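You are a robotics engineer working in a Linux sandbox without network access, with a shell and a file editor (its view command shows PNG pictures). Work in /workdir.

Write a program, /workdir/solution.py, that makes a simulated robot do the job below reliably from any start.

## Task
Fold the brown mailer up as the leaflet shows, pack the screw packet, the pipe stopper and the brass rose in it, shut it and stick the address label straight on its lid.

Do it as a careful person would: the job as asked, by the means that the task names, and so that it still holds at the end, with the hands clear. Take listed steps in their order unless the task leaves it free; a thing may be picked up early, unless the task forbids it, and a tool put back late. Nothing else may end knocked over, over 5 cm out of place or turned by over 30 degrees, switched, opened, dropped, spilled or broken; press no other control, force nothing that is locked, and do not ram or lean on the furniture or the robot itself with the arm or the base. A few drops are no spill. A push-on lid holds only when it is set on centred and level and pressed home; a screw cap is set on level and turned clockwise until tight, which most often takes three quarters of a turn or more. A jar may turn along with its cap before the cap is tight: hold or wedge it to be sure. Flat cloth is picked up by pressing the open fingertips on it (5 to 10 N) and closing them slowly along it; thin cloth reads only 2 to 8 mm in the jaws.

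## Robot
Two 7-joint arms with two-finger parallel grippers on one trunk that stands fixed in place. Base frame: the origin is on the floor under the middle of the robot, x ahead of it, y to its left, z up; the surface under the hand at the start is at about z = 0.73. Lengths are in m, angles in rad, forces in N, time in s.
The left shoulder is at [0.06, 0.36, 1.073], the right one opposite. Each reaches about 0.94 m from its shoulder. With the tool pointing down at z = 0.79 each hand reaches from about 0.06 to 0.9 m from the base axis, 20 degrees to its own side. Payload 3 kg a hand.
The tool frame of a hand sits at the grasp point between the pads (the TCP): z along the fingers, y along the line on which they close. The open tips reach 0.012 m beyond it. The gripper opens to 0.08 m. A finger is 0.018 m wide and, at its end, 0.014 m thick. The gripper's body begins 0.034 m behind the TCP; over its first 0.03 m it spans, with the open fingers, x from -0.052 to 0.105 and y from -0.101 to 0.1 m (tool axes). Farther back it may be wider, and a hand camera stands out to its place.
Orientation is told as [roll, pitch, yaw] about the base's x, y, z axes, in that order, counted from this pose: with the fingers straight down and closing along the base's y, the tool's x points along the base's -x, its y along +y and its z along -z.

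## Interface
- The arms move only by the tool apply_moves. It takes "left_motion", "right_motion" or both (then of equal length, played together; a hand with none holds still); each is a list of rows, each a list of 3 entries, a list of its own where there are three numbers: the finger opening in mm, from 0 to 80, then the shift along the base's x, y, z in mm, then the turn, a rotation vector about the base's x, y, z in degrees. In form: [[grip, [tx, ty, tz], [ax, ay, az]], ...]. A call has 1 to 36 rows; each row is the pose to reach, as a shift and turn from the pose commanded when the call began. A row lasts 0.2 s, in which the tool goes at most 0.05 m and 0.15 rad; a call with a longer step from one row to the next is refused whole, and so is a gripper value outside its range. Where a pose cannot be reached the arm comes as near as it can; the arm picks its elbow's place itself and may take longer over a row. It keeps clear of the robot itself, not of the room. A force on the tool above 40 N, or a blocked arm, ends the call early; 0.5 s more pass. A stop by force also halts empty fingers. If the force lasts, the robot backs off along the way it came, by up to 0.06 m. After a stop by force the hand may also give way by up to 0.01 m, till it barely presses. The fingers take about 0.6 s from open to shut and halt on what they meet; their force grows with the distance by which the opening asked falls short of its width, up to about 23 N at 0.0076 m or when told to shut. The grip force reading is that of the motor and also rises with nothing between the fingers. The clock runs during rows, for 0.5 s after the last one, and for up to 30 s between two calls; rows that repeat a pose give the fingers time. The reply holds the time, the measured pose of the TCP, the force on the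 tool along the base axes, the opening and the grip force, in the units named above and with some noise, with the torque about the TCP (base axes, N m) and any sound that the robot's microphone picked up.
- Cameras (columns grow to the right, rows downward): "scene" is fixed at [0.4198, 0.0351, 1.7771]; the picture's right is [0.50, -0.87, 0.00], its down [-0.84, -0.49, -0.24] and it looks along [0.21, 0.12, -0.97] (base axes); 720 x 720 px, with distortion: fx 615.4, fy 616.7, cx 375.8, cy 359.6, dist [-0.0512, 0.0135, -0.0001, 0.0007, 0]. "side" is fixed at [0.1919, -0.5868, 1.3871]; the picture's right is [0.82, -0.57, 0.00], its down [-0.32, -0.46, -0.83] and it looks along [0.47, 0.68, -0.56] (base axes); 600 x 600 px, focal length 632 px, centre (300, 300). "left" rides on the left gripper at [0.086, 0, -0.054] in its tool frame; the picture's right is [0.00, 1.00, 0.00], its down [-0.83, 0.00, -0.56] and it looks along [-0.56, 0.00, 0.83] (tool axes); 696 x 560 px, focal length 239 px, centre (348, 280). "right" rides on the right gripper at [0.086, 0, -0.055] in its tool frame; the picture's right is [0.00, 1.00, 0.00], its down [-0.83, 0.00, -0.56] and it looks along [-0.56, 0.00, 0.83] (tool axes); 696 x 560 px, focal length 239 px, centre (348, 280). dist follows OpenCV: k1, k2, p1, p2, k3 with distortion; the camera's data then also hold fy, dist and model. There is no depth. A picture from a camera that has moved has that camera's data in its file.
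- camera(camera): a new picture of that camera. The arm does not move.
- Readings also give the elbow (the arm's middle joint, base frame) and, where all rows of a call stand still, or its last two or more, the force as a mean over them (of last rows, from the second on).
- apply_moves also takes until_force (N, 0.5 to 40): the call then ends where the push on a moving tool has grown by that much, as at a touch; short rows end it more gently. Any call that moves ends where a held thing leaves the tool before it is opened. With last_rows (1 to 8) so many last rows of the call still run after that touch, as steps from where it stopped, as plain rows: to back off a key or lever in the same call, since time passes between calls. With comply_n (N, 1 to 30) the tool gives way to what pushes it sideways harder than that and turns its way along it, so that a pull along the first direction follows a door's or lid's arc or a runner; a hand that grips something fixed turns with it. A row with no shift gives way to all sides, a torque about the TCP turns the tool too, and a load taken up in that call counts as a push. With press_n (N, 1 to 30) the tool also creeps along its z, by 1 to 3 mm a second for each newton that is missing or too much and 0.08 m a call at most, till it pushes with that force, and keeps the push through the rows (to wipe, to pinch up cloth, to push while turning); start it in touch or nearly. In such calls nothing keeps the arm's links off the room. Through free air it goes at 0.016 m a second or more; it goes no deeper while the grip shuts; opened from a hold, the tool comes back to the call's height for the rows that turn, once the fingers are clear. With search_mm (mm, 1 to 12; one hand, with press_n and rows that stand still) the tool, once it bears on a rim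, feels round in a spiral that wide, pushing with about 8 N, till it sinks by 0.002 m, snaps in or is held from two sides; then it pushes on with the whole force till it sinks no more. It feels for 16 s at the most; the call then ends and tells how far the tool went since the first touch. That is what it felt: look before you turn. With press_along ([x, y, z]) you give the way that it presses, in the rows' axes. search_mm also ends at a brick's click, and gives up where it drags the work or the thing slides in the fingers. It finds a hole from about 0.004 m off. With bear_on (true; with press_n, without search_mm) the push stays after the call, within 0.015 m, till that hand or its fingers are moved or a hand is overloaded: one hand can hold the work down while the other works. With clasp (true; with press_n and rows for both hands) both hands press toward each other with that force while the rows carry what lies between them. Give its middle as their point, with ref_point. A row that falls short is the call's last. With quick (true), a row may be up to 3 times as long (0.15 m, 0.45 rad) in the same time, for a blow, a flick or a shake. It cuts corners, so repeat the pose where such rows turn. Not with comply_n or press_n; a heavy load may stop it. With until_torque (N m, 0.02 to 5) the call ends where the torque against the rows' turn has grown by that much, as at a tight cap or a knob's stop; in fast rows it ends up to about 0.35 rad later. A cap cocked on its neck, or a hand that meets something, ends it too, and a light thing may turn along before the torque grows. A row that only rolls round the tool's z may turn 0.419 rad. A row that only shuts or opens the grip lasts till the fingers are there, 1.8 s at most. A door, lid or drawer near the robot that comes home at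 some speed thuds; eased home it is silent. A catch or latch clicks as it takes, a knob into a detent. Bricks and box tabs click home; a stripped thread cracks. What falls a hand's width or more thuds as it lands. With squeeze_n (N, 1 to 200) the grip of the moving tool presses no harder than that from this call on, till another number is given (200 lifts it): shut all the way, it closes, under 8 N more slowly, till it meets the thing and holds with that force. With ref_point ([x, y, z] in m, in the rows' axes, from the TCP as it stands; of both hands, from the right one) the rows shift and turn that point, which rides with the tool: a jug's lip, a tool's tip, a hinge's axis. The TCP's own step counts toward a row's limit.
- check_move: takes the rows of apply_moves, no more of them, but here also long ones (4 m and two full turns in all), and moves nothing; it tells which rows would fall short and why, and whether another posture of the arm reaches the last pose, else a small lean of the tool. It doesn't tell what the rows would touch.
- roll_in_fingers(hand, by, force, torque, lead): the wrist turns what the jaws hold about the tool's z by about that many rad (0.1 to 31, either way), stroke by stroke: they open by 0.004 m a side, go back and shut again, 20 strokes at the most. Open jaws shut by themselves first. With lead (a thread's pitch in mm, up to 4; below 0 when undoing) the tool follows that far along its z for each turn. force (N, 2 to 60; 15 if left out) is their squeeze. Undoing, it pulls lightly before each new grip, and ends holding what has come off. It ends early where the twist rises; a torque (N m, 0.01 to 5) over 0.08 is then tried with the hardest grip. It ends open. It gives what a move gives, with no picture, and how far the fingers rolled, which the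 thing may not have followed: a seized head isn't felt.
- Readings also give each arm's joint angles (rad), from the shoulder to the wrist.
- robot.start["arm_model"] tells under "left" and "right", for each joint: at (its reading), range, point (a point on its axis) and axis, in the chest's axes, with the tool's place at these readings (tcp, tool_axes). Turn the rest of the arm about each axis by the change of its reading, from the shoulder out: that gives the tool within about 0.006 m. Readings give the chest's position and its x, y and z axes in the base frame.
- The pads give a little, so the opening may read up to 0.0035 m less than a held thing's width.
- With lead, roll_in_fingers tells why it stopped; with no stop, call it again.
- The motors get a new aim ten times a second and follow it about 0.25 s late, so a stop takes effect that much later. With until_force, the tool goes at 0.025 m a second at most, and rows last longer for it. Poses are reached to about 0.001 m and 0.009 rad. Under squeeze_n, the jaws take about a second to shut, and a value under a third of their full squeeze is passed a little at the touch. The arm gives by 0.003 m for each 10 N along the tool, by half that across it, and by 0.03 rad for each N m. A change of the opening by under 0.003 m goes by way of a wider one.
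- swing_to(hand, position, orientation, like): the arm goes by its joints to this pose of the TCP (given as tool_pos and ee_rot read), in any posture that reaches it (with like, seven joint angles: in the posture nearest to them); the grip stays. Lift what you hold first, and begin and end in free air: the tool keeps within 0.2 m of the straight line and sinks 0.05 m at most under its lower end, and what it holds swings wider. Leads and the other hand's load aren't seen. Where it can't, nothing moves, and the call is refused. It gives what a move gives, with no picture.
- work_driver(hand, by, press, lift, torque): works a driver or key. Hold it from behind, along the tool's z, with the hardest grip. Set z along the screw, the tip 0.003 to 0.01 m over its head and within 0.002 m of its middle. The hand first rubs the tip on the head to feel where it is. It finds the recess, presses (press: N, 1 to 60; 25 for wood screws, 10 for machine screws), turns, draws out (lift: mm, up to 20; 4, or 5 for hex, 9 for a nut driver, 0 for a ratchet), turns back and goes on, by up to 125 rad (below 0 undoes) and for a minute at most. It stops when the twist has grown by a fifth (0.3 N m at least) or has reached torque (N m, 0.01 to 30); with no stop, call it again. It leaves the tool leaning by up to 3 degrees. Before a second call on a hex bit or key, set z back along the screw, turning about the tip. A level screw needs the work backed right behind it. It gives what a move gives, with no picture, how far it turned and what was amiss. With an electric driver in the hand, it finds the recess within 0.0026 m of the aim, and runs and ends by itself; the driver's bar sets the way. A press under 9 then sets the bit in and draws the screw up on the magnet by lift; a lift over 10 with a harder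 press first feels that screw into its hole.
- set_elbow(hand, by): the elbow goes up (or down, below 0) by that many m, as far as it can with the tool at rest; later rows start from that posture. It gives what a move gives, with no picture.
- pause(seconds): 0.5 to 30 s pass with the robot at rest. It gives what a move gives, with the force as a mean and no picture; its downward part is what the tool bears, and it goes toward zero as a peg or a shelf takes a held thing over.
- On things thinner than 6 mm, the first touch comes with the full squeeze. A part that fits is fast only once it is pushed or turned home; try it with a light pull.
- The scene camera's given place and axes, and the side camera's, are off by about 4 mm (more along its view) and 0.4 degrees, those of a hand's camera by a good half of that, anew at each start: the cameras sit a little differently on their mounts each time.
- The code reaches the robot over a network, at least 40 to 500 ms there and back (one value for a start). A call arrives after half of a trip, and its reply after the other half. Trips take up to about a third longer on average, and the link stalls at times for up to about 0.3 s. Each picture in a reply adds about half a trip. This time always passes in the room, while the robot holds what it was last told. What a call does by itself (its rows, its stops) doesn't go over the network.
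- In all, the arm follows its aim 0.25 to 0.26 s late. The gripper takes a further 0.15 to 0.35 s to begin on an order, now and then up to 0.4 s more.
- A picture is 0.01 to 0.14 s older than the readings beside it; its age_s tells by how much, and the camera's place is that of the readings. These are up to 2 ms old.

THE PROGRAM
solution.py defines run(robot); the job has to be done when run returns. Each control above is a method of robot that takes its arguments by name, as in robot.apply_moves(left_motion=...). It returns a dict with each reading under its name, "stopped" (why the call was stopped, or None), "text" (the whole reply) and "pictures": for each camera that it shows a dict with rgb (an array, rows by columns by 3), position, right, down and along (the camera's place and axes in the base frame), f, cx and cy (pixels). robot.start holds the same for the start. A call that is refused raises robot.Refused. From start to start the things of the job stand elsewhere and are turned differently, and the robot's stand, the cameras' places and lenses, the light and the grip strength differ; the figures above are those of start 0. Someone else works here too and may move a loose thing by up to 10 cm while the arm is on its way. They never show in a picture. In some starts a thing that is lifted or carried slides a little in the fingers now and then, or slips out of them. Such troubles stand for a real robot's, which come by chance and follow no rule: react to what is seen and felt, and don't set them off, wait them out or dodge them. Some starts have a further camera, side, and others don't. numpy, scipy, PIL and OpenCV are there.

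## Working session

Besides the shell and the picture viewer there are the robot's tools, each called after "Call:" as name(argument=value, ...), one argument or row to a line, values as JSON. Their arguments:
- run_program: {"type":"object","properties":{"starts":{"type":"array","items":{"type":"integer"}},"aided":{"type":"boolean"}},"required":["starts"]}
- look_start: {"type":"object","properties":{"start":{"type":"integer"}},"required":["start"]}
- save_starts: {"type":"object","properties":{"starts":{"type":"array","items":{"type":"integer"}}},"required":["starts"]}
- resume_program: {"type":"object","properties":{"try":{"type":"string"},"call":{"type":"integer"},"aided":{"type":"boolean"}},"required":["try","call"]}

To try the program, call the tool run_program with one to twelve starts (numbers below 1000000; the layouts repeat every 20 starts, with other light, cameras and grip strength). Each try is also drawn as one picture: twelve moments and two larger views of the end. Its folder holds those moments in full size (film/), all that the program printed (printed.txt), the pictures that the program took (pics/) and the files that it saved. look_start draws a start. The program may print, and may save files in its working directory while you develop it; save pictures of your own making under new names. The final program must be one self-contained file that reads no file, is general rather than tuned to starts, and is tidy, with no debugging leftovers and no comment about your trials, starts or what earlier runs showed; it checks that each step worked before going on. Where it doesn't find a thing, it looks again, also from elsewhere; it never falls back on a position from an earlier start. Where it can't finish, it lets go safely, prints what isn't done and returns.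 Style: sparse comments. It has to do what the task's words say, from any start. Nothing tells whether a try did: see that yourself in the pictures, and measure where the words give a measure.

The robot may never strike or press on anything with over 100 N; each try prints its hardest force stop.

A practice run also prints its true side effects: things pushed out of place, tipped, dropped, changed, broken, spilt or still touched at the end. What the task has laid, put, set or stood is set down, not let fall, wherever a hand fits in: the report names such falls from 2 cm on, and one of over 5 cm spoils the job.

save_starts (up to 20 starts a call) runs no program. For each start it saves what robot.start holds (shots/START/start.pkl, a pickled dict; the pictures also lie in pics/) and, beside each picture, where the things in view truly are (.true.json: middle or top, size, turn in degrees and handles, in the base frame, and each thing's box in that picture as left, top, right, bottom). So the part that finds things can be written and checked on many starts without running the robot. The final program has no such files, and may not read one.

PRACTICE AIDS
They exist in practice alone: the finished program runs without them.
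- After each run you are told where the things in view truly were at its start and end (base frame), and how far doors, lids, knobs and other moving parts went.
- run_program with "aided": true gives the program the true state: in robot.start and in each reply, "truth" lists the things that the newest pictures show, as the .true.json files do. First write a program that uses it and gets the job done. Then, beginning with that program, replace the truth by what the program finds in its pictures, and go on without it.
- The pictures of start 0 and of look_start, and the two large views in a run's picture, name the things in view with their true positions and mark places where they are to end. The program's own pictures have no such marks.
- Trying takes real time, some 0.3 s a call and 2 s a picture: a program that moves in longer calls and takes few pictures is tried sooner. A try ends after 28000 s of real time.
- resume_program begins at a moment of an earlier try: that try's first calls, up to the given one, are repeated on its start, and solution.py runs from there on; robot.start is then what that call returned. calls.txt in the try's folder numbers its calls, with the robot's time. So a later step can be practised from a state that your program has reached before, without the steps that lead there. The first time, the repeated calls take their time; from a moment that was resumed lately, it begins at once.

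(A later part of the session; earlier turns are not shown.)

```bash
cd /workdir; mkdir -p dev; cat > dev/summ.py <<'E'
import json,glob,pickle
for s in range(20):
    T={}
    for f in glob.glob(f'shots/{s}/pics/*.true.json'):
        for t in json.load(open(f))['things']: T[t['name']]=t
    st=pickle.load(open(f'shots/{s}/start.pkl','rb'))
    print('==',s,list(st['pictures']),st['left_tool_pos'],st['right_tool_pos'],st['chest position'])
    for n,t in T.items():
        if 'moves' in t: continue
        print('   ',n,t.get('centre',t.get('top')),t['size'],t['yaw'],t.get('foot_top_z'))
E
python3 dev/summ.py
python3 - <<'E'
from PIL import Image
for k in range(2):
    M=Image.new('RGB',(4*480,3*480))
    for i in range(12):
        s=k*12+i
        if s>19: break
        M.paste(Image.open(f'/workdir/shots/{s}/pics/000_scene.png').resize((480,480)),((i%4)*480,(i//4)*480))
    M.save(f'/workdir/dev/m{k}.png')
E
```

```text
== 0 ['scene', 'right', 'left', 'side'] [0.5446, 0.3279, 1.0226] [0.6261, -0.1337, 1.0784] [0.0002, -0.0001, 1.073]
    brown mailer [0.585, -0.014, 0.743] [0.176, 0.103, 0.003] -90.0 [0.742, 0.745]
    screw packet [0.663, 0.37, 0.75] [0.052, 0.034, 0.017] 72.0 [0.742, 0.759]
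    brown mailer inside [0.589, -0.014, 0.745] [0.132, 0.076] -90.0 None
    pipe stopper [0.655, 0.289, 0.75] [0.042, 0.042, 0.017] -81.0 [0.742, 0.759]
    brass rose [0.762, 0.161, 0.75] [0.046, 0.046, 0.017] -32.0 [0.742, 0.759]
    address label [0.639, -0.314, 0.817] [0.08, 0.044, 0.0] -90.0 [0.817, 0.818]
    label feeder [0.7, -0.314, 0.779] [0.12, 0.118, 0.075] -90.0 [0.742, 0.817]
== 1 ['scene', 'right', 'left', 'side'] [0.5293, 0.3514, 0.9838] [0.5986, -0.2571, 1.0196] [-0.0002, 0.0, 1.0729]
    brown mailer [0.388, -0.04, 0.743] [0.176, 0.103, 0.003] -90.0 [0.742, 0.745]
    screw packet [0.58, 0.282, 0.75] [0.052, 0.034, 0.017] -101.0 [0.742, 0.759]
    brown mailer inside [0.392, -0.04, 0.745] [0.132, 0.076] -90.0 None
    pipe stopper [0.602, 0.148, 0.75] [0.042, 0.042, 0.017] 93.0 [0.742, 0.759]
    brass rose [0.469, 0.335, 0.75] [0.046, 0.046, 0.017] -179.0 [0.742, 0.759]
    address label [0.443, -0.34, 0.817] [0.08, 0.044, 0.0] -90.0 [0.817, 0.818]
    label feeder [0.504, -0.34, 0.779] [0.12, 0.118, 0.075] -90.0 [0.742, 0.817]
== 2 ['scene', 'right', 'left', 'side'] [0.5859, 0.2022, 1.0377] [0.5892, -0.3662, 1.0148] [-0.0, -0.0, 1.0731]
    brown mailer [0.538, -0.14, 0.743] [0.176, 0.103, 0.003] -90.0 [0.742, 0.745]
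    screw packet [0.613, 0.215, 0.75] [0.052, 0.034, 0.017] 27.0 [0.742, 0.759]
    brown mailer inside [0.542, -0.14, 0.745] [0.132, 0.076] -90.0 None
    pipe stopper [0.779, 0.132, 0.75] [0.042, 0.042, 0.017] -18.0 [0.742, 0.759]
    brass rose [0.686, 0.204, 0.75] [0.046, 0.046, 0.017] -171.0 [0.742, 0.759]
    address label [0.593, -0.44, 0.817] [0.08, 0.044, 0.0] -90.0 [0.817, 0.818]
    label feeder [0.654, -0.44, 0.779] [0.12, 0.118, 0.075] -90.0 [0.742, 0.817]
== 3 ['scene', 'right', 'left', 'side'] [0.6469, 0.1853, 1.0023] [0.5506, -0.331, 1.0215] [0.0, 0.0, 1.073]
    brown mailer [0.435, -0.121, 0.743] [0.176, 0.103, 0.003] -90.0 [0.742, 0.745]
    screw packet [0.474, 0.23, 0.75] [0.052, 0.034, 0.017] -100.0 [0.742, 0.759]
    brown mailer inside [0.439, -0.121, 0.745] [0.132, 0.076] -90.0 None
    pipe stopper [0.682, 0.036, 0.75] [0.042, 0.042, 0.017] -131.0 [0.742, 0.759]
    brass rose [0.577, 0.097, 0.75] [0.046, 0.046, 0.017] -155.0 [0.742, 0.759]
    address label [0.49, -0.421, 0.817] [0.08, 0.044, 0.0] -90.0 [0.817, 0.818]
    label feeder [0.551, -0.421, 0.779] [0.12, 0.118, 0.075] -90.0 [0.742, 0.817]
== 4 ['scene', 'right', 'left', 'side'] [0.5299, 0.2859, 1.0635] [0.586, -0.1904, 1.0817] [-0.0, -0.0001, 1.0731]
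    brown mailer [0.538, -0.04, 0.743] [0.176, 0.103, 0.003] -90.0 [0.742, 0.745]
    screw packet [0.724, 0.279, 0.75] [0.052, 0.034, 0.017] 75.0 [0.742, 0.759]
    brown mailer inside [0.542, -0.04, 0.745] [0.132, 0.076] -90.0 None
    pipe stopper [0.741, 0.197, 0.75] [0.042, 0.042, 0.017] 131.0 [0.742, 0.759]
    brass rose [0.54, 0.261, 0.75] [0.046, 0.046, 0.017] -79.0 [0.742, 0.759]
    address label [0.593, -0.34, 0.817] [0.08, 0.044, 0.0] -90.0 [0.817, 0.818]
    label feeder [0.654, -0.34, 0.779] [0.12, 0.118, 0.075] -90.0 [0.742, 0.817]
== 5 ['scene', 'right', 'left', 'side'] [0.4946, 0.2742, 1.0436] [0.5497, -0.1823, 0.9979] [-0.0, -0.0001, 1.073]
    brown mailer [0.491, -0.04, 0.743] [0.176, 0.103, 0.003] -90.0 [0.742, 0.745]
    screw packet [0.659, 0.13, 0.75] [0.052, 0.034, 0.017] 81.0 [0.742, 0.759]
    brown mailer inside [0.495, -0.04, 0.745] [0.132, 0.076] -90.0 None
    pipe stopper [0.449, 0.264, 0.75] [0.042, 0.042, 0.017] 6.0 [0.742, 0.759]
    brass rose [0.59, 0.155, 0.75] [0.046, 0.046, 0.017] -108.0 [0.742, 0.759]
    address label [0.546, -0.34, 0.817] [0.08, 0.044, 0.0] -90.0 [0.817, 0.818]
    label feeder [0.607, -0.339, 0.779] [0.12, 0.118, 0.075] -90.0 [0.742, 0.817]
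    teal job board [0.566, -0.04, 0.736] [0.86, 0.4, 0.012] -90.0 [0.73, 0.742]
== 6 ['scene', 'right', 'left', 'side'] [0.5273, 0.3993, 0.9966] [0.4078, -0.0464, 1.0734] [0.0002, -0.0001, 1.0728]
    brown mailer [0.488, 0.06, 0.743] [0.176, 0.103, 0.003] -90.0 [0.742, 0.745]
    screw packet [0.6, 0.247, 0.75] [0.052, 0.034, 0.017] 53.0 [0.742, 0.759]
    brown mailer inside [0.492, 0.06, 0.745] [0.132, 0.076] -90.0 None
    pipe stopper [0.542, 0.409, 0.75] [0.042, 0.042, 0.017] -90.0 [0.742, 0.759]
    brass rose [0.61, 0.332, 0.75] [0.046, 0.046, 0.017] 151.0 [0.742, 0.759]
    address label [0.543, -0.24, 0.817] [0.08, 0.044, 0.0] -90.0 [0.817, 0.818]
== 7 ['scene', 'right', 'left', 'side'] [0.471, 0.3004, 1.0633] [0.6009, -0.2383, 1.0315] [-0.0001, -0.0001, 1.0729]
    brown mailer [0.488, -0.04, 0.743] [0.176, 0.103, 0.003] -90.0 [0.742, 0.745]
    screw packet [0.705, 0.31, 0.75] [0.052, 0.034, 0.017] 72.0 [0.742, 0.759]
    brown mailer inside [0.492, -0.04, 0.745] [0.132, 0.076] -90.0 None
    pipe stopper [0.501, 0.304, 0.75] [0.042, 0.042, 0.017] 102.0 [0.742, 0.759]
    brass rose [0.595, 0.252, 0.75] [0.046, 0.046, 0.017] -63.0 [0.742, 0.759]
    address label [0.543, -0.34, 0.817] [0.08, 0.044, 0.0] -90.0 [0.817, 0.818]
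    label feeder [0.604, -0.34, 0.779] [0.12, 0.118, 0.075] -90.0 [0.742, 0.817]
    teal job board [0.563, -0.04, 0.736] [0.86, 0.4, 0.012] -90.0 [0.73, 0.742]
== 8 ['scene', 'right', 'left', 'side'] [0.457, 0.2794, 1.0347] [0.6116, -0.1663, 1.0758] [0.0, -0.0001, 1.0731]
    brown mailer [0.438, -0.04, 0.743] [0.176, 0.103, 0.003] -90.0 [0.742, 0.745]
    screw packet [0.523, 0.224, 0.75] [0.052, 0.034, 0.017] -109.0 [0.742, 0.759]
    brown mailer inside [0.442, -0.04, 0.745] [0.132, 0.076] -90.0 None
    pipe stopper [0.415, 0.3, 0.75] [0.042, 0.042, 0.017] -7.0 [0.742, 0.759]
    brass rose [0.649, 0.3, 0.75] [0.046, 0.046, 0.017] -109.0 [0.742, 0.759]
    address label [0.493, -0.34, 0.817] [0.08, 0.044, 0.0] -90.0 [0.817, 0.818]
    label feeder [0.554, -0.34, 0.779] [0.12, 0.118, 0.075] -90.0 [0.742, 0.817]
== 9 ['scene', 'right', 'left', 'side'] [0.474, 0.3031, 1.0712] [0.5705, -0.1613, 1.0487] [0.0, -0.0001, 1.0731]
    brown mailer [0.538, -0.04, 0.743] [0.176, 0.103, 0.003] -90.0 [0.742, 0.745]
    screw packet [0.719, 0.276, 0.75] [0.052, 0.034, 0.017] -99.0 [0.742, 0.759]
    brown mailer inside [0.542, -0.04, 0.745] [0.132, 0.076] -90.0 None
    pipe stopper [0.598, 0.325, 0.75] [0.042, 0.042, 0.017] -112.0 [0.742, 0.759]
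    brass rose [0.5, 0.285, 0.75] [0.046, 0.046, 0.017] 38.0 [0.742, 0.759]
    address label [0.593, -0.34, 0.817] [0.08, 0.044, 0.0] -90.0 [0.817, 0.818]
    label feeder [0.654, -0.34, 0.779] [0.12, 0.118, 0.075] -90.0 [0.742, 0.817]
    teal job board [0.613, -0.04, 0.736] [0.86, 0.4, 0.012] -90.0 [0.73, 0.742]
== 10 ['scene', 'right', 'left', 'side'] [0.4669, 0.3788, 0.9927] [0.563, -0.17, 0.9852] [0.0001, 0.0002, 1.0731]
    brown mailer [0.488, 0.01, 0.743] [0.176, 0.103, 0.003] -90.0 [0.742, 0.745]
    screw packet [0.753, 0.315, 0.75] [0.052, 0.034, 0.017] -5.0 [0.742, 0.759]
    brown mailer inside [0.492, 0.01, 0.745] [0.132, 0.076] -90.0 None
    pipe stopper [0.421, 0.323, 0.75] [0.042, 0.042, 0.017] -71.0 [0.742, 0.759]
    brass rose [0.544, 0.34, 0.75] [0.046, 0.046, 0.017] 174.0 [0.742, 0.759]
    address label [0.543, -0.29, 0.817] [0.08, 0.044, 0.0] -90.0 [0.817, 0.818]
    label feeder [0.604, -0.29, 0.779] [0.12, 0.118, 0.075] -90.0 [0.742, 0.817]
    teal job board [0.563, 0.01, 0.736] [0.86, 0.4, 0.012] -90.0 [0.73, 0.742]
== 11 ['scene', 'right', 'left', 'side'] [0.5249, 0.3081, 0.9807] [0.6131, -0.2578, 0.984] [-0.0001, -0.0001, 1.073]
    brown mailer [0.443, -0.021, 0.743] [0.176, 0.103, 0.003] -82.0 [0.742, 0.745]
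    screw packet [0.692, 0.189, 0.75] [0.052, 0.034, 0.017] -159.0 [0.742, 0.759]
    brown mailer inside [0.447, -0.02, 0.745] [0.132, 0.076] -82.0 None
    pipe stopper [0.531, 0.294, 0.75] [0.042, 0.042, 0.017] 165.0 [0.742, 0.759]
    brass rose [0.606, 0.294, 0.75] [0.046, 0.046, 0.017] -167.0 [0.742, 0.759]
    address label [0.496, -0.386, 0.817] [0.08, 0.044, 0.0] -90.0 [0.817, 0.818]
    label feeder [0.557, -0.386, 0.779] [0.12, 0.118, 0.075] -90.0 [0.742, 0.817]
    teal job board [0.514, -0.086, 0.736] [0.86, 0.4, 0.012] -90.0 [0.73, 0.742]
== 12 ['scene', 'right', 'left', 'side'] [0.5945, 0.2645, 1.0465] [0.5568, -0.2935, 0.9949] [-0.0, 0.0, 1.0729]
    brown mailer [0.486, -0.077, 0.743] [0.176, 0.103, 0.003] -90.0 [0.742, 0.745]
    screw packet [0.59, 0.135, 0.75] [0.052, 0.034, 0.017] -26.0 [0.742, 0.759]
    brown mailer inside [0.49, -0.077, 0.745] [0.132, 0.076] -90.0 None
    pipe stopper [0.515, 0.229, 0.75] [0.042, 0.042, 0.017] -46.0 [0.742, 0.759]
    brass rose [0.743, 0.204, 0.75] [0.046, 0.046, 0.017] -23.0 [0.742, 0.759]
    address label [0.543, -0.377, 0.817] [0.08, 0.044, 0.0] -90.0 [0.817, 0.818]
    label feeder [0.604, -0.376, 0.779] [0.12, 0.118, 0.075] -90.0 [0.742, 0.817]
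    teal job board [0.561, -0.076, 0.736] [0.86, 0.4, 0.012] -90.0 [0.73, 0.742]
== 13 ['scene', 'right', 'left', 'side'] [0.5426, 0.3818, 1.015] [0.5524, -0.1671, 0.993] [-0.0001, 0.0001, 1.073]
    brown mailer [0.488, 0.031, 0.743] [0.176, 0.103, 0.003] -90.0 [0.742, 0.745]
    screw packet [0.611, 0.221, 0.75] [0.052, 0.034, 0.017] 19.0 [0.742, 0.759]
    brown mailer inside [0.492, 0.031, 0.745] [0.132, 0.076] -90.0 None
    pipe stopper [0.652, 0.309, 0.75] [0.042, 0.042, 0.017] 41.0 [0.742, 0.759]
    brass rose [0.507, 0.372, 0.75] [0.046, 0.046, 0.017] 41.0 [0.742, 0.759]
    address label [0.542, -0.269, 0.817] [0.08, 0.044, 0.0] -90.0 [0.817, 0.818]
    label feeder [0.603, -0.269, 0.779] [0.12, 0.118, 0.075] -90.0 [0.742, 0.817]
    teal job board [0.563, 0.031, 0.736] [0.86, 0.4, 0.012] -90.0 [0.73, 0.742]
== 14 ['scene', 'right', 'left', 'side'] [0.5297, 0.2538, 1.0366] [0.5636, -0.2079, 1.0497] [0.0, 0.0001, 1.0728]
    brown mailer [0.588, -0.04, 0.743] [0.176, 0.103, 0.003] -90.0 [0.742, 0.745]
    screw packet [0.734, 0.262, 0.75] [0.052, 0.034, 0.017] -176.0 [0.742, 0.759]
    brown mailer inside [0.592, -0.04, 0.745] [0.132, 0.076] -90.0 None
    pipe stopper [0.83, 0.108, 0.75] [0.042, 0.042, 0.017] 26.0 [0.742, 0.759]
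    brass rose [0.836, 0.253, 0.75] [0.046, 0.046, 0.017] 100.0 [0.742, 0.759]
    address label [0.643, -0.34, 0.817] [0.08, 0.044, 0.0] -90.0 [0.817, 0.818]
    label feeder [0.704, -0.34, 0.779] [0.12, 0.118, 0.075] -90.0 [0.742, 0.817]
== 15 ['scene', 'right', 'left', 'side'] [0.4886, 0.3236, 0.9926] [0.5834, -0.1726, 1.0527] [0.0001, -0.0001, 1.0731]
    brown mailer [0.388, 0.01, 0.743] [0.176, 0.103, 0.003] -90.0 [0.742, 0.745]
    screw packet [0.659, 0.309, 0.75] [0.052, 0.034, 0.017] -112.0 [0.742, 0.759]
    brown mailer inside [0.392, 0.01, 0.745] [0.132, 0.076] -90.0 None
    pipe stopper [0.628, 0.192, 0.75] [0.042, 0.042, 0.017] -22.0 [0.742, 0.759]
    brass rose [0.463, 0.374, 0.75] [0.046, 0.046, 0.017] -45.0 [0.742, 0.759]
    address label [0.443, -0.29, 0.817] [0.08, 0.044, 0.0] -90.0 [0.817, 0.818]
    label feeder [0.504, -0.29, 0.779] [0.12, 0.118, 0.075] -90.0 [0.742, 0.817]
== 16 ['scene', 'right', 'left', 'side'] [0.6656, 0.2116, 1.0073] [0.4699, -0.2747, 1.0234] [0.0, 0.0, 1.073]
    brown mailer [0.538, -0.14, 0.743] [0.176, 0.103, 0.003] -90.0 [0.742, 0.745]
    screw packet [0.502, 0.103, 0.75] [0.052, 0.034, 0.017] -89.0 [0.742, 0.759]
    brown mailer inside [0.542, -0.14, 0.745] [0.132, 0.076] -90.0 None
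    pipe stopper [0.673, 0.056, 0.75] [0.042, 0.042, 0.017] -159.0 [0.742, 0.759]
    brass rose [0.782, 0.025, 0.75] [0.046, 0.046, 0.017] -54.0 [0.742, 0.759]
    address label [0.593, -0.44, 0.817] [0.08, 0.044, 0.0] -90.0 [0.817, 0.818]
    teal job board [0.613, -0.14, 0.736] [0.86, 0.4, 0.012] -90.0 [0.73, 0.742]
    label feeder [0.654, -0.44, 0.779] [0.12, 0.118, 0.075] -90.0 [0.742, 0.817]
== 17 ['scene', 'right', 'left', 'side'] [0.6581, 0.1496, 1.0536] [0.5496, -0.2975, 1.0228] [0.0001, 0.0002, 1.073]
    brown mailer [0.488, -0.14, 0.743] [0.176, 0.103, 0.003] -90.0 [0.742, 0.745]
    screw packet [0.428, 0.178, 0.75] [0.052, 0.034, 0.017] -120.0 [0.742, 0.759]
    brown mailer inside [0.492, -0.14, 0.745] [0.132, 0.076] -90.0 None
    pipe stopper [0.688, 0.087, 0.75] [0.042, 0.042, 0.017] 113.0 [0.742, 0.759]
    brass rose [0.419, 0.105, 0.75] [0.046, 0.046, 0.017] 163.0 [0.742, 0.759]
    address label [0.543, -0.44, 0.817] [0.08, 0.044, 0.0] -90.0 [0.817, 0.818]
    label feeder [0.604, -0.44, 0.779] [0.12, 0.118, 0.075] -90.0 [0.742, 0.817]
    teal job board [0.563, -0.14, 0.736] [0.86, 0.4, 0.012] -90.0 [0.73, 0.742]
== 18 ['scene', 'right', 'left', 'side'] [0.5534, 0.2345, 1.0426] [0.5864, -0.1863, 1.0387] [0.0001, 0.0001, 1.073]
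    brown mailer [0.488, -0.04, 0.743] [0.176, 0.103, 0.003] -90.0 [0.742, 0.745]
    screw packet [0.604, 0.254, 0.75] [0.052, 0.034, 0.017] 134.0 [0.742, 0.759]
    brown mailer inside [0.492, -0.04, 0.745] [0.132, 0.076] -90.0 None
    pipe stopper [0.733, 0.292, 0.75] [0.042, 0.042, 0.017] -91.0 [0.742, 0.759]
    brass rose [0.451, 0.238, 0.75] [0.046, 0.046, 0.017] 162.0 [0.742, 0.759]
    address label [0.543, -0.34, 0.817] [0.08, 0.044, 0.0] -90.0 [0.817, 0.818]
    label feeder [0.604, -0.34, 0.779] [0.12, 0.118, 0.075] -90.0 [0.742, 0.817]
== 19 ['scene', 'right', 'left', 'side'] [0.5604, 0.1618, 1.0604] [0.5894, -0.3349, 0.9892] [-0.0, 0.0001, 1.0729]
    brown mailer [0.588, -0.09, 0.743] [0.176, 0.103, 0.003] -90.0 [0.742, 0.745]
    screw packet [0.713, 0.118, 0.75] [0.052, 0.034, 0.017] 52.0 [0.742, 0.759]
    brown mailer inside [0.592, -0.09, 0.745] [0.132, 0.076] -90.0 None
    pipe stopper [0.543, 0.16, 0.75] [0.042, 0.042, 0.017] 122.0 [0.742, 0.759]
    brass rose [0.652, 0.289, 0.75] [0.046, 0.046, 0.017] 151.0 [0.742, 0.759]
    address label [0.643, -0.39, 0.817] [0.08, 0.044, 0.0] -90.0 [0.817, 0.818]
    label feeder [0.704, -0.39, 0.779] [0.12, 0.118, 0.075] -90.0 [0.742, 0.817]
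```

View /workdir/dev/m0.png

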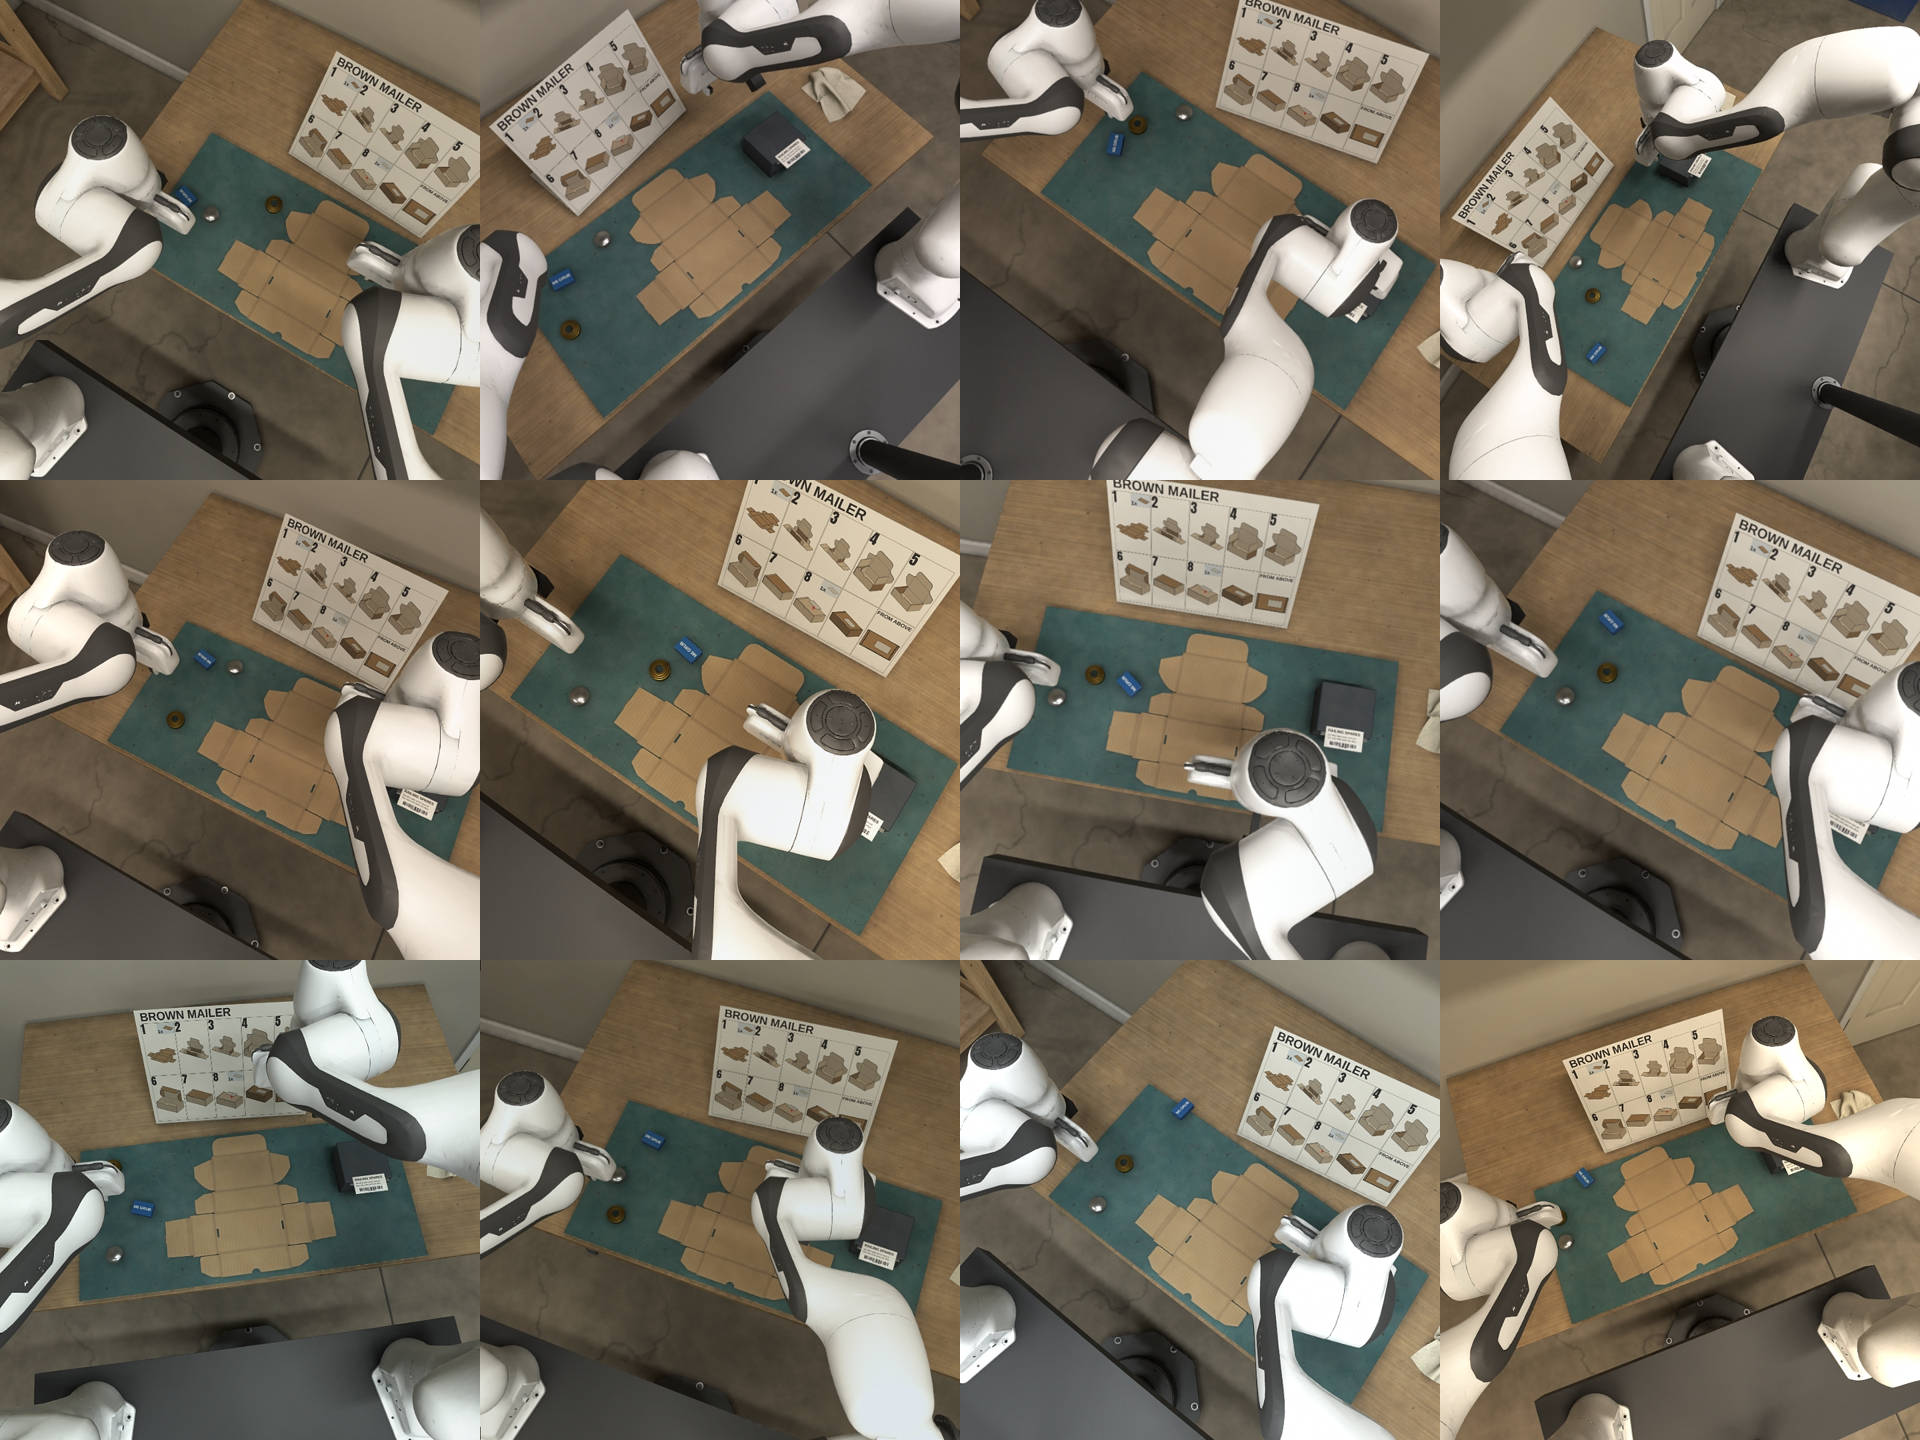

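```bash
cd /workdir; cat > dev/base.py <<'E'
import math, pickle
import numpy as np, cv2
from scipy.spatial.transform import Rotation as Rot, Slerp

DOWN = np.diag([-1.0, 1.0, -1.0])
def rot(axis, deg):
    a = np.asarray(axis, float)
    return Rot.from_rotvec(a / np.linalg.norm(a) * math.radians(deg)).as_matrix()
X, Y, Z = np.eye(3)

class Arms:
    def __init__(self, robot):
        self.r = robot
        self.last = robot.start
        self.p, self.R, self.g = {}, {}, {}
        for h in ("left", "right"):
            self.sync(h)
            self.g[h] = self.last[h + "_gripper_width"] * 1000
            self.g[h] = min(80, self.g[h])
    def meas(self, h):
        return np.array(self.last[h + "_tool_pos"]), Rot.from_euler("xyz", self.last[h + "_ee_rot"]).as_matrix() @ DOWN
    def sync(self, h):
        self.p[h], self.R[h] = self.meas(h)
    def go(self, step=0.04, turn=0.13, **tg):
        kw = {k: tg.pop(k) for k in list(tg) if k not in ("left", "right")}
        n = 1
        for h, (p, R, g) in tg.items():
            n = max(n, math.ceil(np.linalg.norm(np.array(p) - self.p[h]) / step), math.ceil(Rot.from_matrix(R @ self.R[h].T).magnitude() / turn))
        rows = {}
        for h, (p, R, g) in tg.items():
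            d = (np.array(p) - self.p[h]) * 1000
            rv = Rot.from_matrix(R @ self.R[h].T).as_rotvec(degrees=True)
            rows[h + "_motion"] = [[g, list(d * (i + 1) / n), list(rv * (i + 1) / n)] for i in range(n)]
        self.last = self.r.apply_moves(**rows, **kw)
        for h, (p, R, g) in tg.items():
            self.p[h], self.R[h], self.g[h] = np.array(p, float), R, g
        return self.last
E
cat > dev/e1.py <<'E'
def run(robot):
    A = Arms(robot)
    T = {t["name"]: t for t in robot.start["truth"]}
    c = np.array(T["brown mailer"]["centre"])
    print(c)
    r = A.go(right=(c + [0.0, -0.35, 0.3], DOWN, 80), left=(c + [0.0, 0.35, 0.3], DOWN, 80))
    print(r["text"]); print(r.keys(), r["pictures"].keys())
    robot.camera(camera="scene")
    robot.camera(camera="side")
    # camera straight down over the blank
    R = rot(Y, 34.2) @ DOWN
    for off in ([0.03, 0, 0.15], [-0.04, -0.10, 0.06], [0.08, -0.07, 0.06], [0.12, 0.0, 0.07]):
        r = A.go(right=(c + off, R, 80))
        print(r["text"])
        robot.camera(camera="right")
    A.go(right=(c + [0.0, 0, 0.3], DOWN, 80))
    R = rot(Y, -20) @ DOWN
    for off in ([0.24, -0.06, 0.16], [0.24, 0.08, 0.16], [0.21, 0.08, 0.09], [0.21, -0.06, 0.09]):
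        r = A.go(right=(c + off, R, 80))
        print(r["text"])
        robot.camera(camera="right")
E
cat dev/base.py dev/e1.py > solution.py
```

```text
(no output)
```

Call:
run_program(
  starts=[7],
  aided=true,
)

```text
start 7: the program ran to its end; ended at 20 s after 20 calls; force stops 0; side effects: none; picture: runs/002_start7/film.png
truly, at the start (base frame, m): brown mailer middle [0.488, -0.04, 0.743], turned -90.0 degrees; screw packet middle [0.705, 0.31, 0.75], turned 72.0 degrees; brown mailer inside top [0.492, -0.04, 0.745], turned -90.0 degrees; pipe stopper middle [0.501, 0.304, 0.75], turned 102.0 degrees; brass rose middle [0.595, 0.252, 0.75], turned -63.0 degrees; address label middle [0.543, -0.34, 0.817], turned -90.0 degrees; label feeder middle [0.604, -0.34, 0.779], turned -90.0 degrees; brown mailer right back ear middle [0.568, -0.147, 0.743], turned to 0.0 degrees (shut 90.0, open 0.0); brown mailer right lid wing middle [0.649, -0.138, 0.743], turned to 0.0 degrees (shut 90.0, open 0.0); brown mailer right inner wall middle [0.488, -0.223, 0.743], turned to -0.0 degrees (shut 90.0, open 0.0); brown mailer right wall top middle [0.488, -0.191, 0.743], turned to -0.0 degrees (shut 90.0, open 0.0); brown mailer right outer wall middle [0.488, -0.158, 0.743], turned to 0.0 degrees (shut 90.0, open 0.0); brown mailer back wall middle [0.569, -0.04, 0.743], turned to -0.0 degrees (shut 90.0, open 0.0); brown mailer lid middle [0.648, -0.04, 0.743], turned to -0.0 degrees (shut 90.0, open 0.0); brown mailer left inner wall middle [0.488, 0.143, 0.743], turned to -0.0 degrees (shut 90.0, open 0.0); teal job board middle [0.563, -0.04, 0.736], turned -90.0 degrees
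truly, at the end (base frame, m): brown mailer middle [0.488, -0.04, 0.743], turned -90.0 degrees; screw packet middle [0.705, 0.31, 0.75], turned 72.0 degrees; brown mailer inside top [0.492, -0.04, 0.745], turned -90.0 degrees; pipe stopper middle [0.501, 0.304, 0.75], turned 102.0 degrees; brass rose middle [0.595, 0.252, 0.75], turned -63.0 degrees; address label middle [0.543, -0.34, 0.817], turned -90.0 degrees; brown mailer right lid wing middle [0.649, -0.138, 0.743], turned to 0.0 degrees (shut 90.0, open 0.0); brown mailer tuck flap middle [0.724, -0.04, 0.743], turned to -0.0 degrees (shut 90.0, open 0.0); brown mailer lid middle [0.648, -0.04, 0.743], turned to -0.0 degrees (shut 90.0, open 0.0); brown mailer right back ear middle [0.568, -0.147, 0.743], turned to 0.0 degrees (shut 90.0, open 0.0); brown mailer back wall middle [0.569, -0.04, 0.743], turned to -0.0 degrees (shut 90.0, open 0.0); teal job board middle [0.563, -0.04, 0.736], turned -90.0 degrees; leaflet middle [0.881, -0.084, 0.863], turned -89.0 degrees; brown mailer left lid wing middle [0.649, 0.058, 0.743], turned to 0.0 degrees (shut 90.0, open 0.0); brown mailer left back ear middle [0.568, 0.067, 0.743], turned to 0.0 degrees (shut 90.0, open 0.0); brown mailer right outer wall middle [0.488, -0.158, 0.743], turned to 0.0 degrees (shut 90.0, open 0.0)
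truly, parts that move: brown mailer right back ear turns from 90 (shut) to 0 (open) degrees: 0 at the start, 0 to 0 on the way, 0 at the end; brown mailer right lid wing turns from 90 (shut) to 0 (open) degrees: 0 at the start, 0 to 0 on the way, 0 at the end; brown mailer right inner wall turns from 90 (shut) to 0 (open) degrees: -0 at the start, -0 to -0 on the way, -0 at the end; brown mailer right wall top turns from 90 (shut) to 0 (open) degrees: -0 at the start, -0 to -0 on the way, -0 at the end; brown mailer right outer wall turns from 90 (shut) to 0 (open) degrees: 0 at the start, 0 to 0 on the way, 0 at the end; brown mailer back wall turns from 90 (shut) to 0 (open) degrees: -0 at the start, -0 to -0 on the way, -0 at the end; brown mailer lid turns from 90 (shut) to 0 (open) degrees: -0 at the start, -0 to -0 on the way, -0 at the end; brown mailer left inner wall turns from 90 (shut) to 0 (open) degrees: -0 at the start, -0 to -0 on the way, -0 at the end
, -4.712]
chest position: [0.0, -0.0001, 1.0729]
chest axes: [[1.0, 0.0, -0.0001], [0.0, 1.0, 0.0], [0.0001, 0.0, 1.0]]
clock: 16.9
left_tool_pos: [0.4873, 0.3104, 1.0431]
left_ee_rot: [0.0, 0.0, 0.0]
left_contact_force: [0.2, 0.6, -0.8]
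left_moment: [-0.01, 0.01, -0.02]
left_gripper_width: 0.0801
left_grip_force: 0.0
left_joint angles: [0.051, -0.321, 0.063, 2.492, 0.024, 0.97, 0.096]
left_elbow: [0.0373, 0.3574, 1.4022]
right_tool_pos: [0.728, 0.041, 0.9009]
right_ee_rot: [0.0, -0.344, -0.002]
right_contact_force: [-0.3, -0.6, -0.7]
right_moment: [0.01, 0.0, 0.04]
right_gripper_width: 0.0801
right_grip_force: 0.1
right_joint angles: [0.541, 0.78, 0.026, 1.435, -0.328, 0.658, 0.792]
right_elbow: [0.301, -0.2138, 1.2399]
right joints allow a turn about the tool's z of: [1.745, -4.712]
chest position: [-0.0001, -0.0003, 1.0729]
chest axes: [[1.0, 0.0, 0.0], [0.0, 1.0, 0.0002], [0.0, -0.0002, 1.0]]
clock: 18.1
left_tool_pos: [0.4874, 0.3103, 1.0431]
left_ee_rot: [0.0, 0.0, 0.0]
left_contact_force: [-0.3, -0.6, -0.2]
left_moment: [0.04, 0.0, 0.01]
left_gripper_width: 0.0801
left_grip_force: 0.1
left_joint angles: [0.051, -0.321, 0.063, 2.491, 0.024, 0.97, 0.096]
left_elbow: [0.0373, 0.3574, 1.4022]
right_tool_pos: [0.6975, 0.0385, 0.8323]
right_ee_rot: [0.002, -0.347, 0.0]
right_contact_force: [0.2, -0.7, -1.1]
right_moment: [0.02, -0.01, 0.0]
right_gripper_width: 0.0801
right_grip_force: 0.0
right_joint angles: [0.583, 0.817, -0.016, 1.564, -0.372, 0.492, 0.88]
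right_elbow: [0.3018, -0.2036, 1.2272]
right joints allow a turn about the tool's z of: [1.92, -4.887]
chest position: [-0.0001, -0.0002, 1.0729]
chest axes: [[1.0, 0.0, 0.0], [0.0, 1.0, 0.0001], [0.0, -0.0001, 1.0]]
clock: 19.9
left_tool_pos: [0.4874, 0.3102, 1.0431]
left_ee_rot: [0.0, 0.0, 0.0]
left_contact_force: [-0.5, 0.1, -0.5]
left_moment: [-0.01, 0.05, -0.02]
left_gripper_width: 0.0801
left_grip_force: 0.1
left_joint angles: [0.051, -0.321, 0.063, 2.491, 0.024, 0.97, 0.096]
left_elbow: [0.0373, 0.3574, 1.4022]
right_tool_pos: [0.6971, -0.0984, 0.8346]
right_ee_rot: [0.003, -0.346, 0.0]
right_contact_force: [0.3, -0.7, 0.3]
right_moment: [0.05, -0.03, 0.06]
right_gripper_width: 0.0801
right_grip_force: 0.1
right_joint angles: [0.4, 0.651, -0.021, 1.883, -0.379, 0.305, 0.73]
right_elbow: [0.2948, -0.2624, 1.276]
right joints allow a turn about the tool's z of: [2.269, -4.887]
chest position: [-0.0001, -0.0002, 1.0729]
chest axes: [[1.0, -0.0002, 0.0], [0.0002, 1.0, 0.0001], [0.0, -0.0001, 1.0]]
```

```bash
cd /workdir; ls -R runs | head -80; head -60 runs/002_start7/printed.txt; cat runs/002_start7/calls.txt | head
```

```text
runs:
002_start7

runs/002_start7:
calls.txt
film
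film.png
pics
printed.txt
solution.py

runs/002_start7/film:
00_0s.png
01_0s.png
02_2s.png
03_2s.png
04_2s.png
05_8s.png
06_8s.png
07_15s.png
08_15s.png
09_15s.png
10_20s.png
11_20s.png

runs/002_start7/pics:
000_left.json
000_left.png
000_right.json
000_right.png
000_scene.json
000_scene.png
000_side.json
000_side.png
002_scene.json
002_scene.png
003_side.json
003_side.png
005_right.json
005_right.png
007_right.json
007_right.png
010_right.json
010_right.png
012_right.json
012_right.png
016_right.json
016_right.png
018_right.json
018_right.png
020_right.json
020_right.png
022_right.json
022_right.png
[ 0.488 -0.04   0.743]
clock: 1.7
left_tool_pos: [0.4875, 0.3103, 1.0429]
left_ee_rot: [0.0, 0.0, 0.0]
left_contact_force: [0.4, 0.7, 0.0]
left_moment: [0.01, 0.01, 0.04]
left_gripper_width: 0.0801
left_grip_force: 0.1
left_joint angles: [0.051, -0.321, 0.063, 2.491, 0.024, 0.97, 0.096]
left_elbow: [0.0373, 0.3574, 1.4022]
right_tool_pos: [0.4862, -0.3884, 1.0414]
right_ee_rot: [0.002, -0.002, 0.0]
right_contact_force: [0.2, 0.1, -1.1]
right_moment: [0.0, 0.01, -0.01]
right_gripper_width: 0.0801
right_grip_force: 0.1
right_joint angles: [0.002, -0.33, -0.066, 2.505, -0.023, 0.963, -0.051]
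right_elbow: [0.0328, -0.3644, 1.3987]
left joints allow a turn about the tool's z of: [4.538, -2.094]
right joints allow a turn about the tool's z of: [2.269, -4.363]
chest position: [0.0, -0.0, 1.0729]
chest axes: [[1.0, -0.0001, -0.0001], [0.0001, 1.0, -0.0001], [0.0001, 0.0001, 1.0]]
dict_keys(['stopped', 'text', 'clock', 'left_tool_pos', 'left_ee_rot', 'left_contact_force', 'left_moment', 'left_gripper_width', 'left_grip_force', 'left_joint angles', 'left_elbow', 'right_tool_pos', 'right_ee_rot', 'right_contact_force', 'right_moment', 'right_gripper_width', 'right_grip_force', 'right_joint angles', 'right_elbow', "left joints allow a turn about the tool's z of", "right joints allow a turn about the tool's z of", 'chest position', 'chest axes', 'truth', 'pictures']) dict_keys([])
clock: 4.7
left_tool_pos: [0.4871, 0.3105, 1.0432]
left_ee_rot: [0.0, 0.0, 0.0]
left_contact_force: [-1.0, 0.3, -0.4]
left_moment: [0.05, -0.05, 0.01]
left_gripper_width: 0.0801
left_grip_force: 0.1
left_joint angles: [0.051, -0.321, 0.063, 2.492, 0.024, 0.97, 0.096]
left_elbow: [0.0373, 0.3574, 1.4022]
right_tool_pos: [0.5161, -0.0394, 0.8915]
right_ee_rot: [-0.005, 0.6, -0.002]
right_contact_force: [0.3, 0.6, 0.9]
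right_moment: [0.02, -0.05, 0.05]
right_gripper_width: 0.0801
right_grip_force: 0.0
right_joint angles: [0.314, 0.572, 0.236, 1.726, 0.171, 1.382, 0.469]
right_elbow: [0.2816, -0.2668, 1.294]
right joints allow a turn about the tool's z of: [1.745, -4.887]
chest position: [-0.0003, -0.0003, 1.0729]
chest axes: [[1.0, 0.0001, 0.0002], [-0.0001, 1.0, 0.0002], [-0.0002, -0.0002, 1.0]]
clock: 6.3
left_tool_pos: [0.4873, 0.3108, 1.043]
left_ee_rot: [0.0, 0.0, 0.0]
left_contact_force: [-0.9, 0.7, -0.4]
left_moment: [0.01, 0.01, 0.0]
left_gripper_width: 0.0801
left_grip_force: 0.2
left_joint angles: [0.051, -0.321, 0.063, 2.491, 0.024, 0.97, 0.096]
left_elbow: [0.0373, 0.3574, 1.4022]
right_tool_pos: [0.4472, -0.1397, 0.8038]
right_ee_rot: [0.002, 0.6, 0.0]
right_contact_force: [0.5, -0.2, 0.6]
right_moment: [-0.03, 0.01, 0.03]
right_gripper_width: 0.0801
right_grip_force: 0.1
right_joint angles: [0.234, 0.48, 0.197, 2.162, 0.173, 1.065, 0.307]
right_elbow: [0.2656, -0.2945, 1.3148]
1 1.7 s apply_moves
2 1.8 s camera
3 2.0 s camera
4 4.7 s apply_moves
5 4.8 s camera
6 6.3 s apply_moves
7 6.4 s camera
8 7.9 s apply_moves
9 8.1 s camera
10 9.3 s apply_moves
```

```bash
cd /workdir; cat > dev/mont.py <<'E'
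import sys
from PIL import Image, ImageDraw
def mont(files,out,cols=3,w=None):
    ims=[Image.open(f).convert('RGB') for f in files]
    if w: ims=[i.resize((w,int(i.height*w/i.width))) for i in ims]
    W=max(i.width for i in ims);H=max(i.height for i in ims)
    M=Image.new('RGB',(W*min(cols,len(ims)),H*((len(ims)+cols-1)//cols)))
    for k,(i,f) in enumerate(zip(ims,files)):
        ImageDraw.Draw(i).text((4,4),f.split('/')[-1],fill=(255,255,0))
        M.paste(i,((k%cols)*W,(k//cols)*H))
    M.save(out)
if __name__=='__main__':
    mont(sys.argv[4:],sys.argv[1],int(sys.argv[2]),int(sys.argv[3]) or None)
E
P=runs/002_start7/pics; python3 dev/mont.py dev/a.png 2 0 $P/005_right.png $P/007_right.png $P/010_right.png $P/012_right.png;  python3 dev/mont.py dev/b.png 2 0 $P/016_right.png $P/018_right.png $P/020_right.png $P/022_right.png
```

```text
(no output)
```

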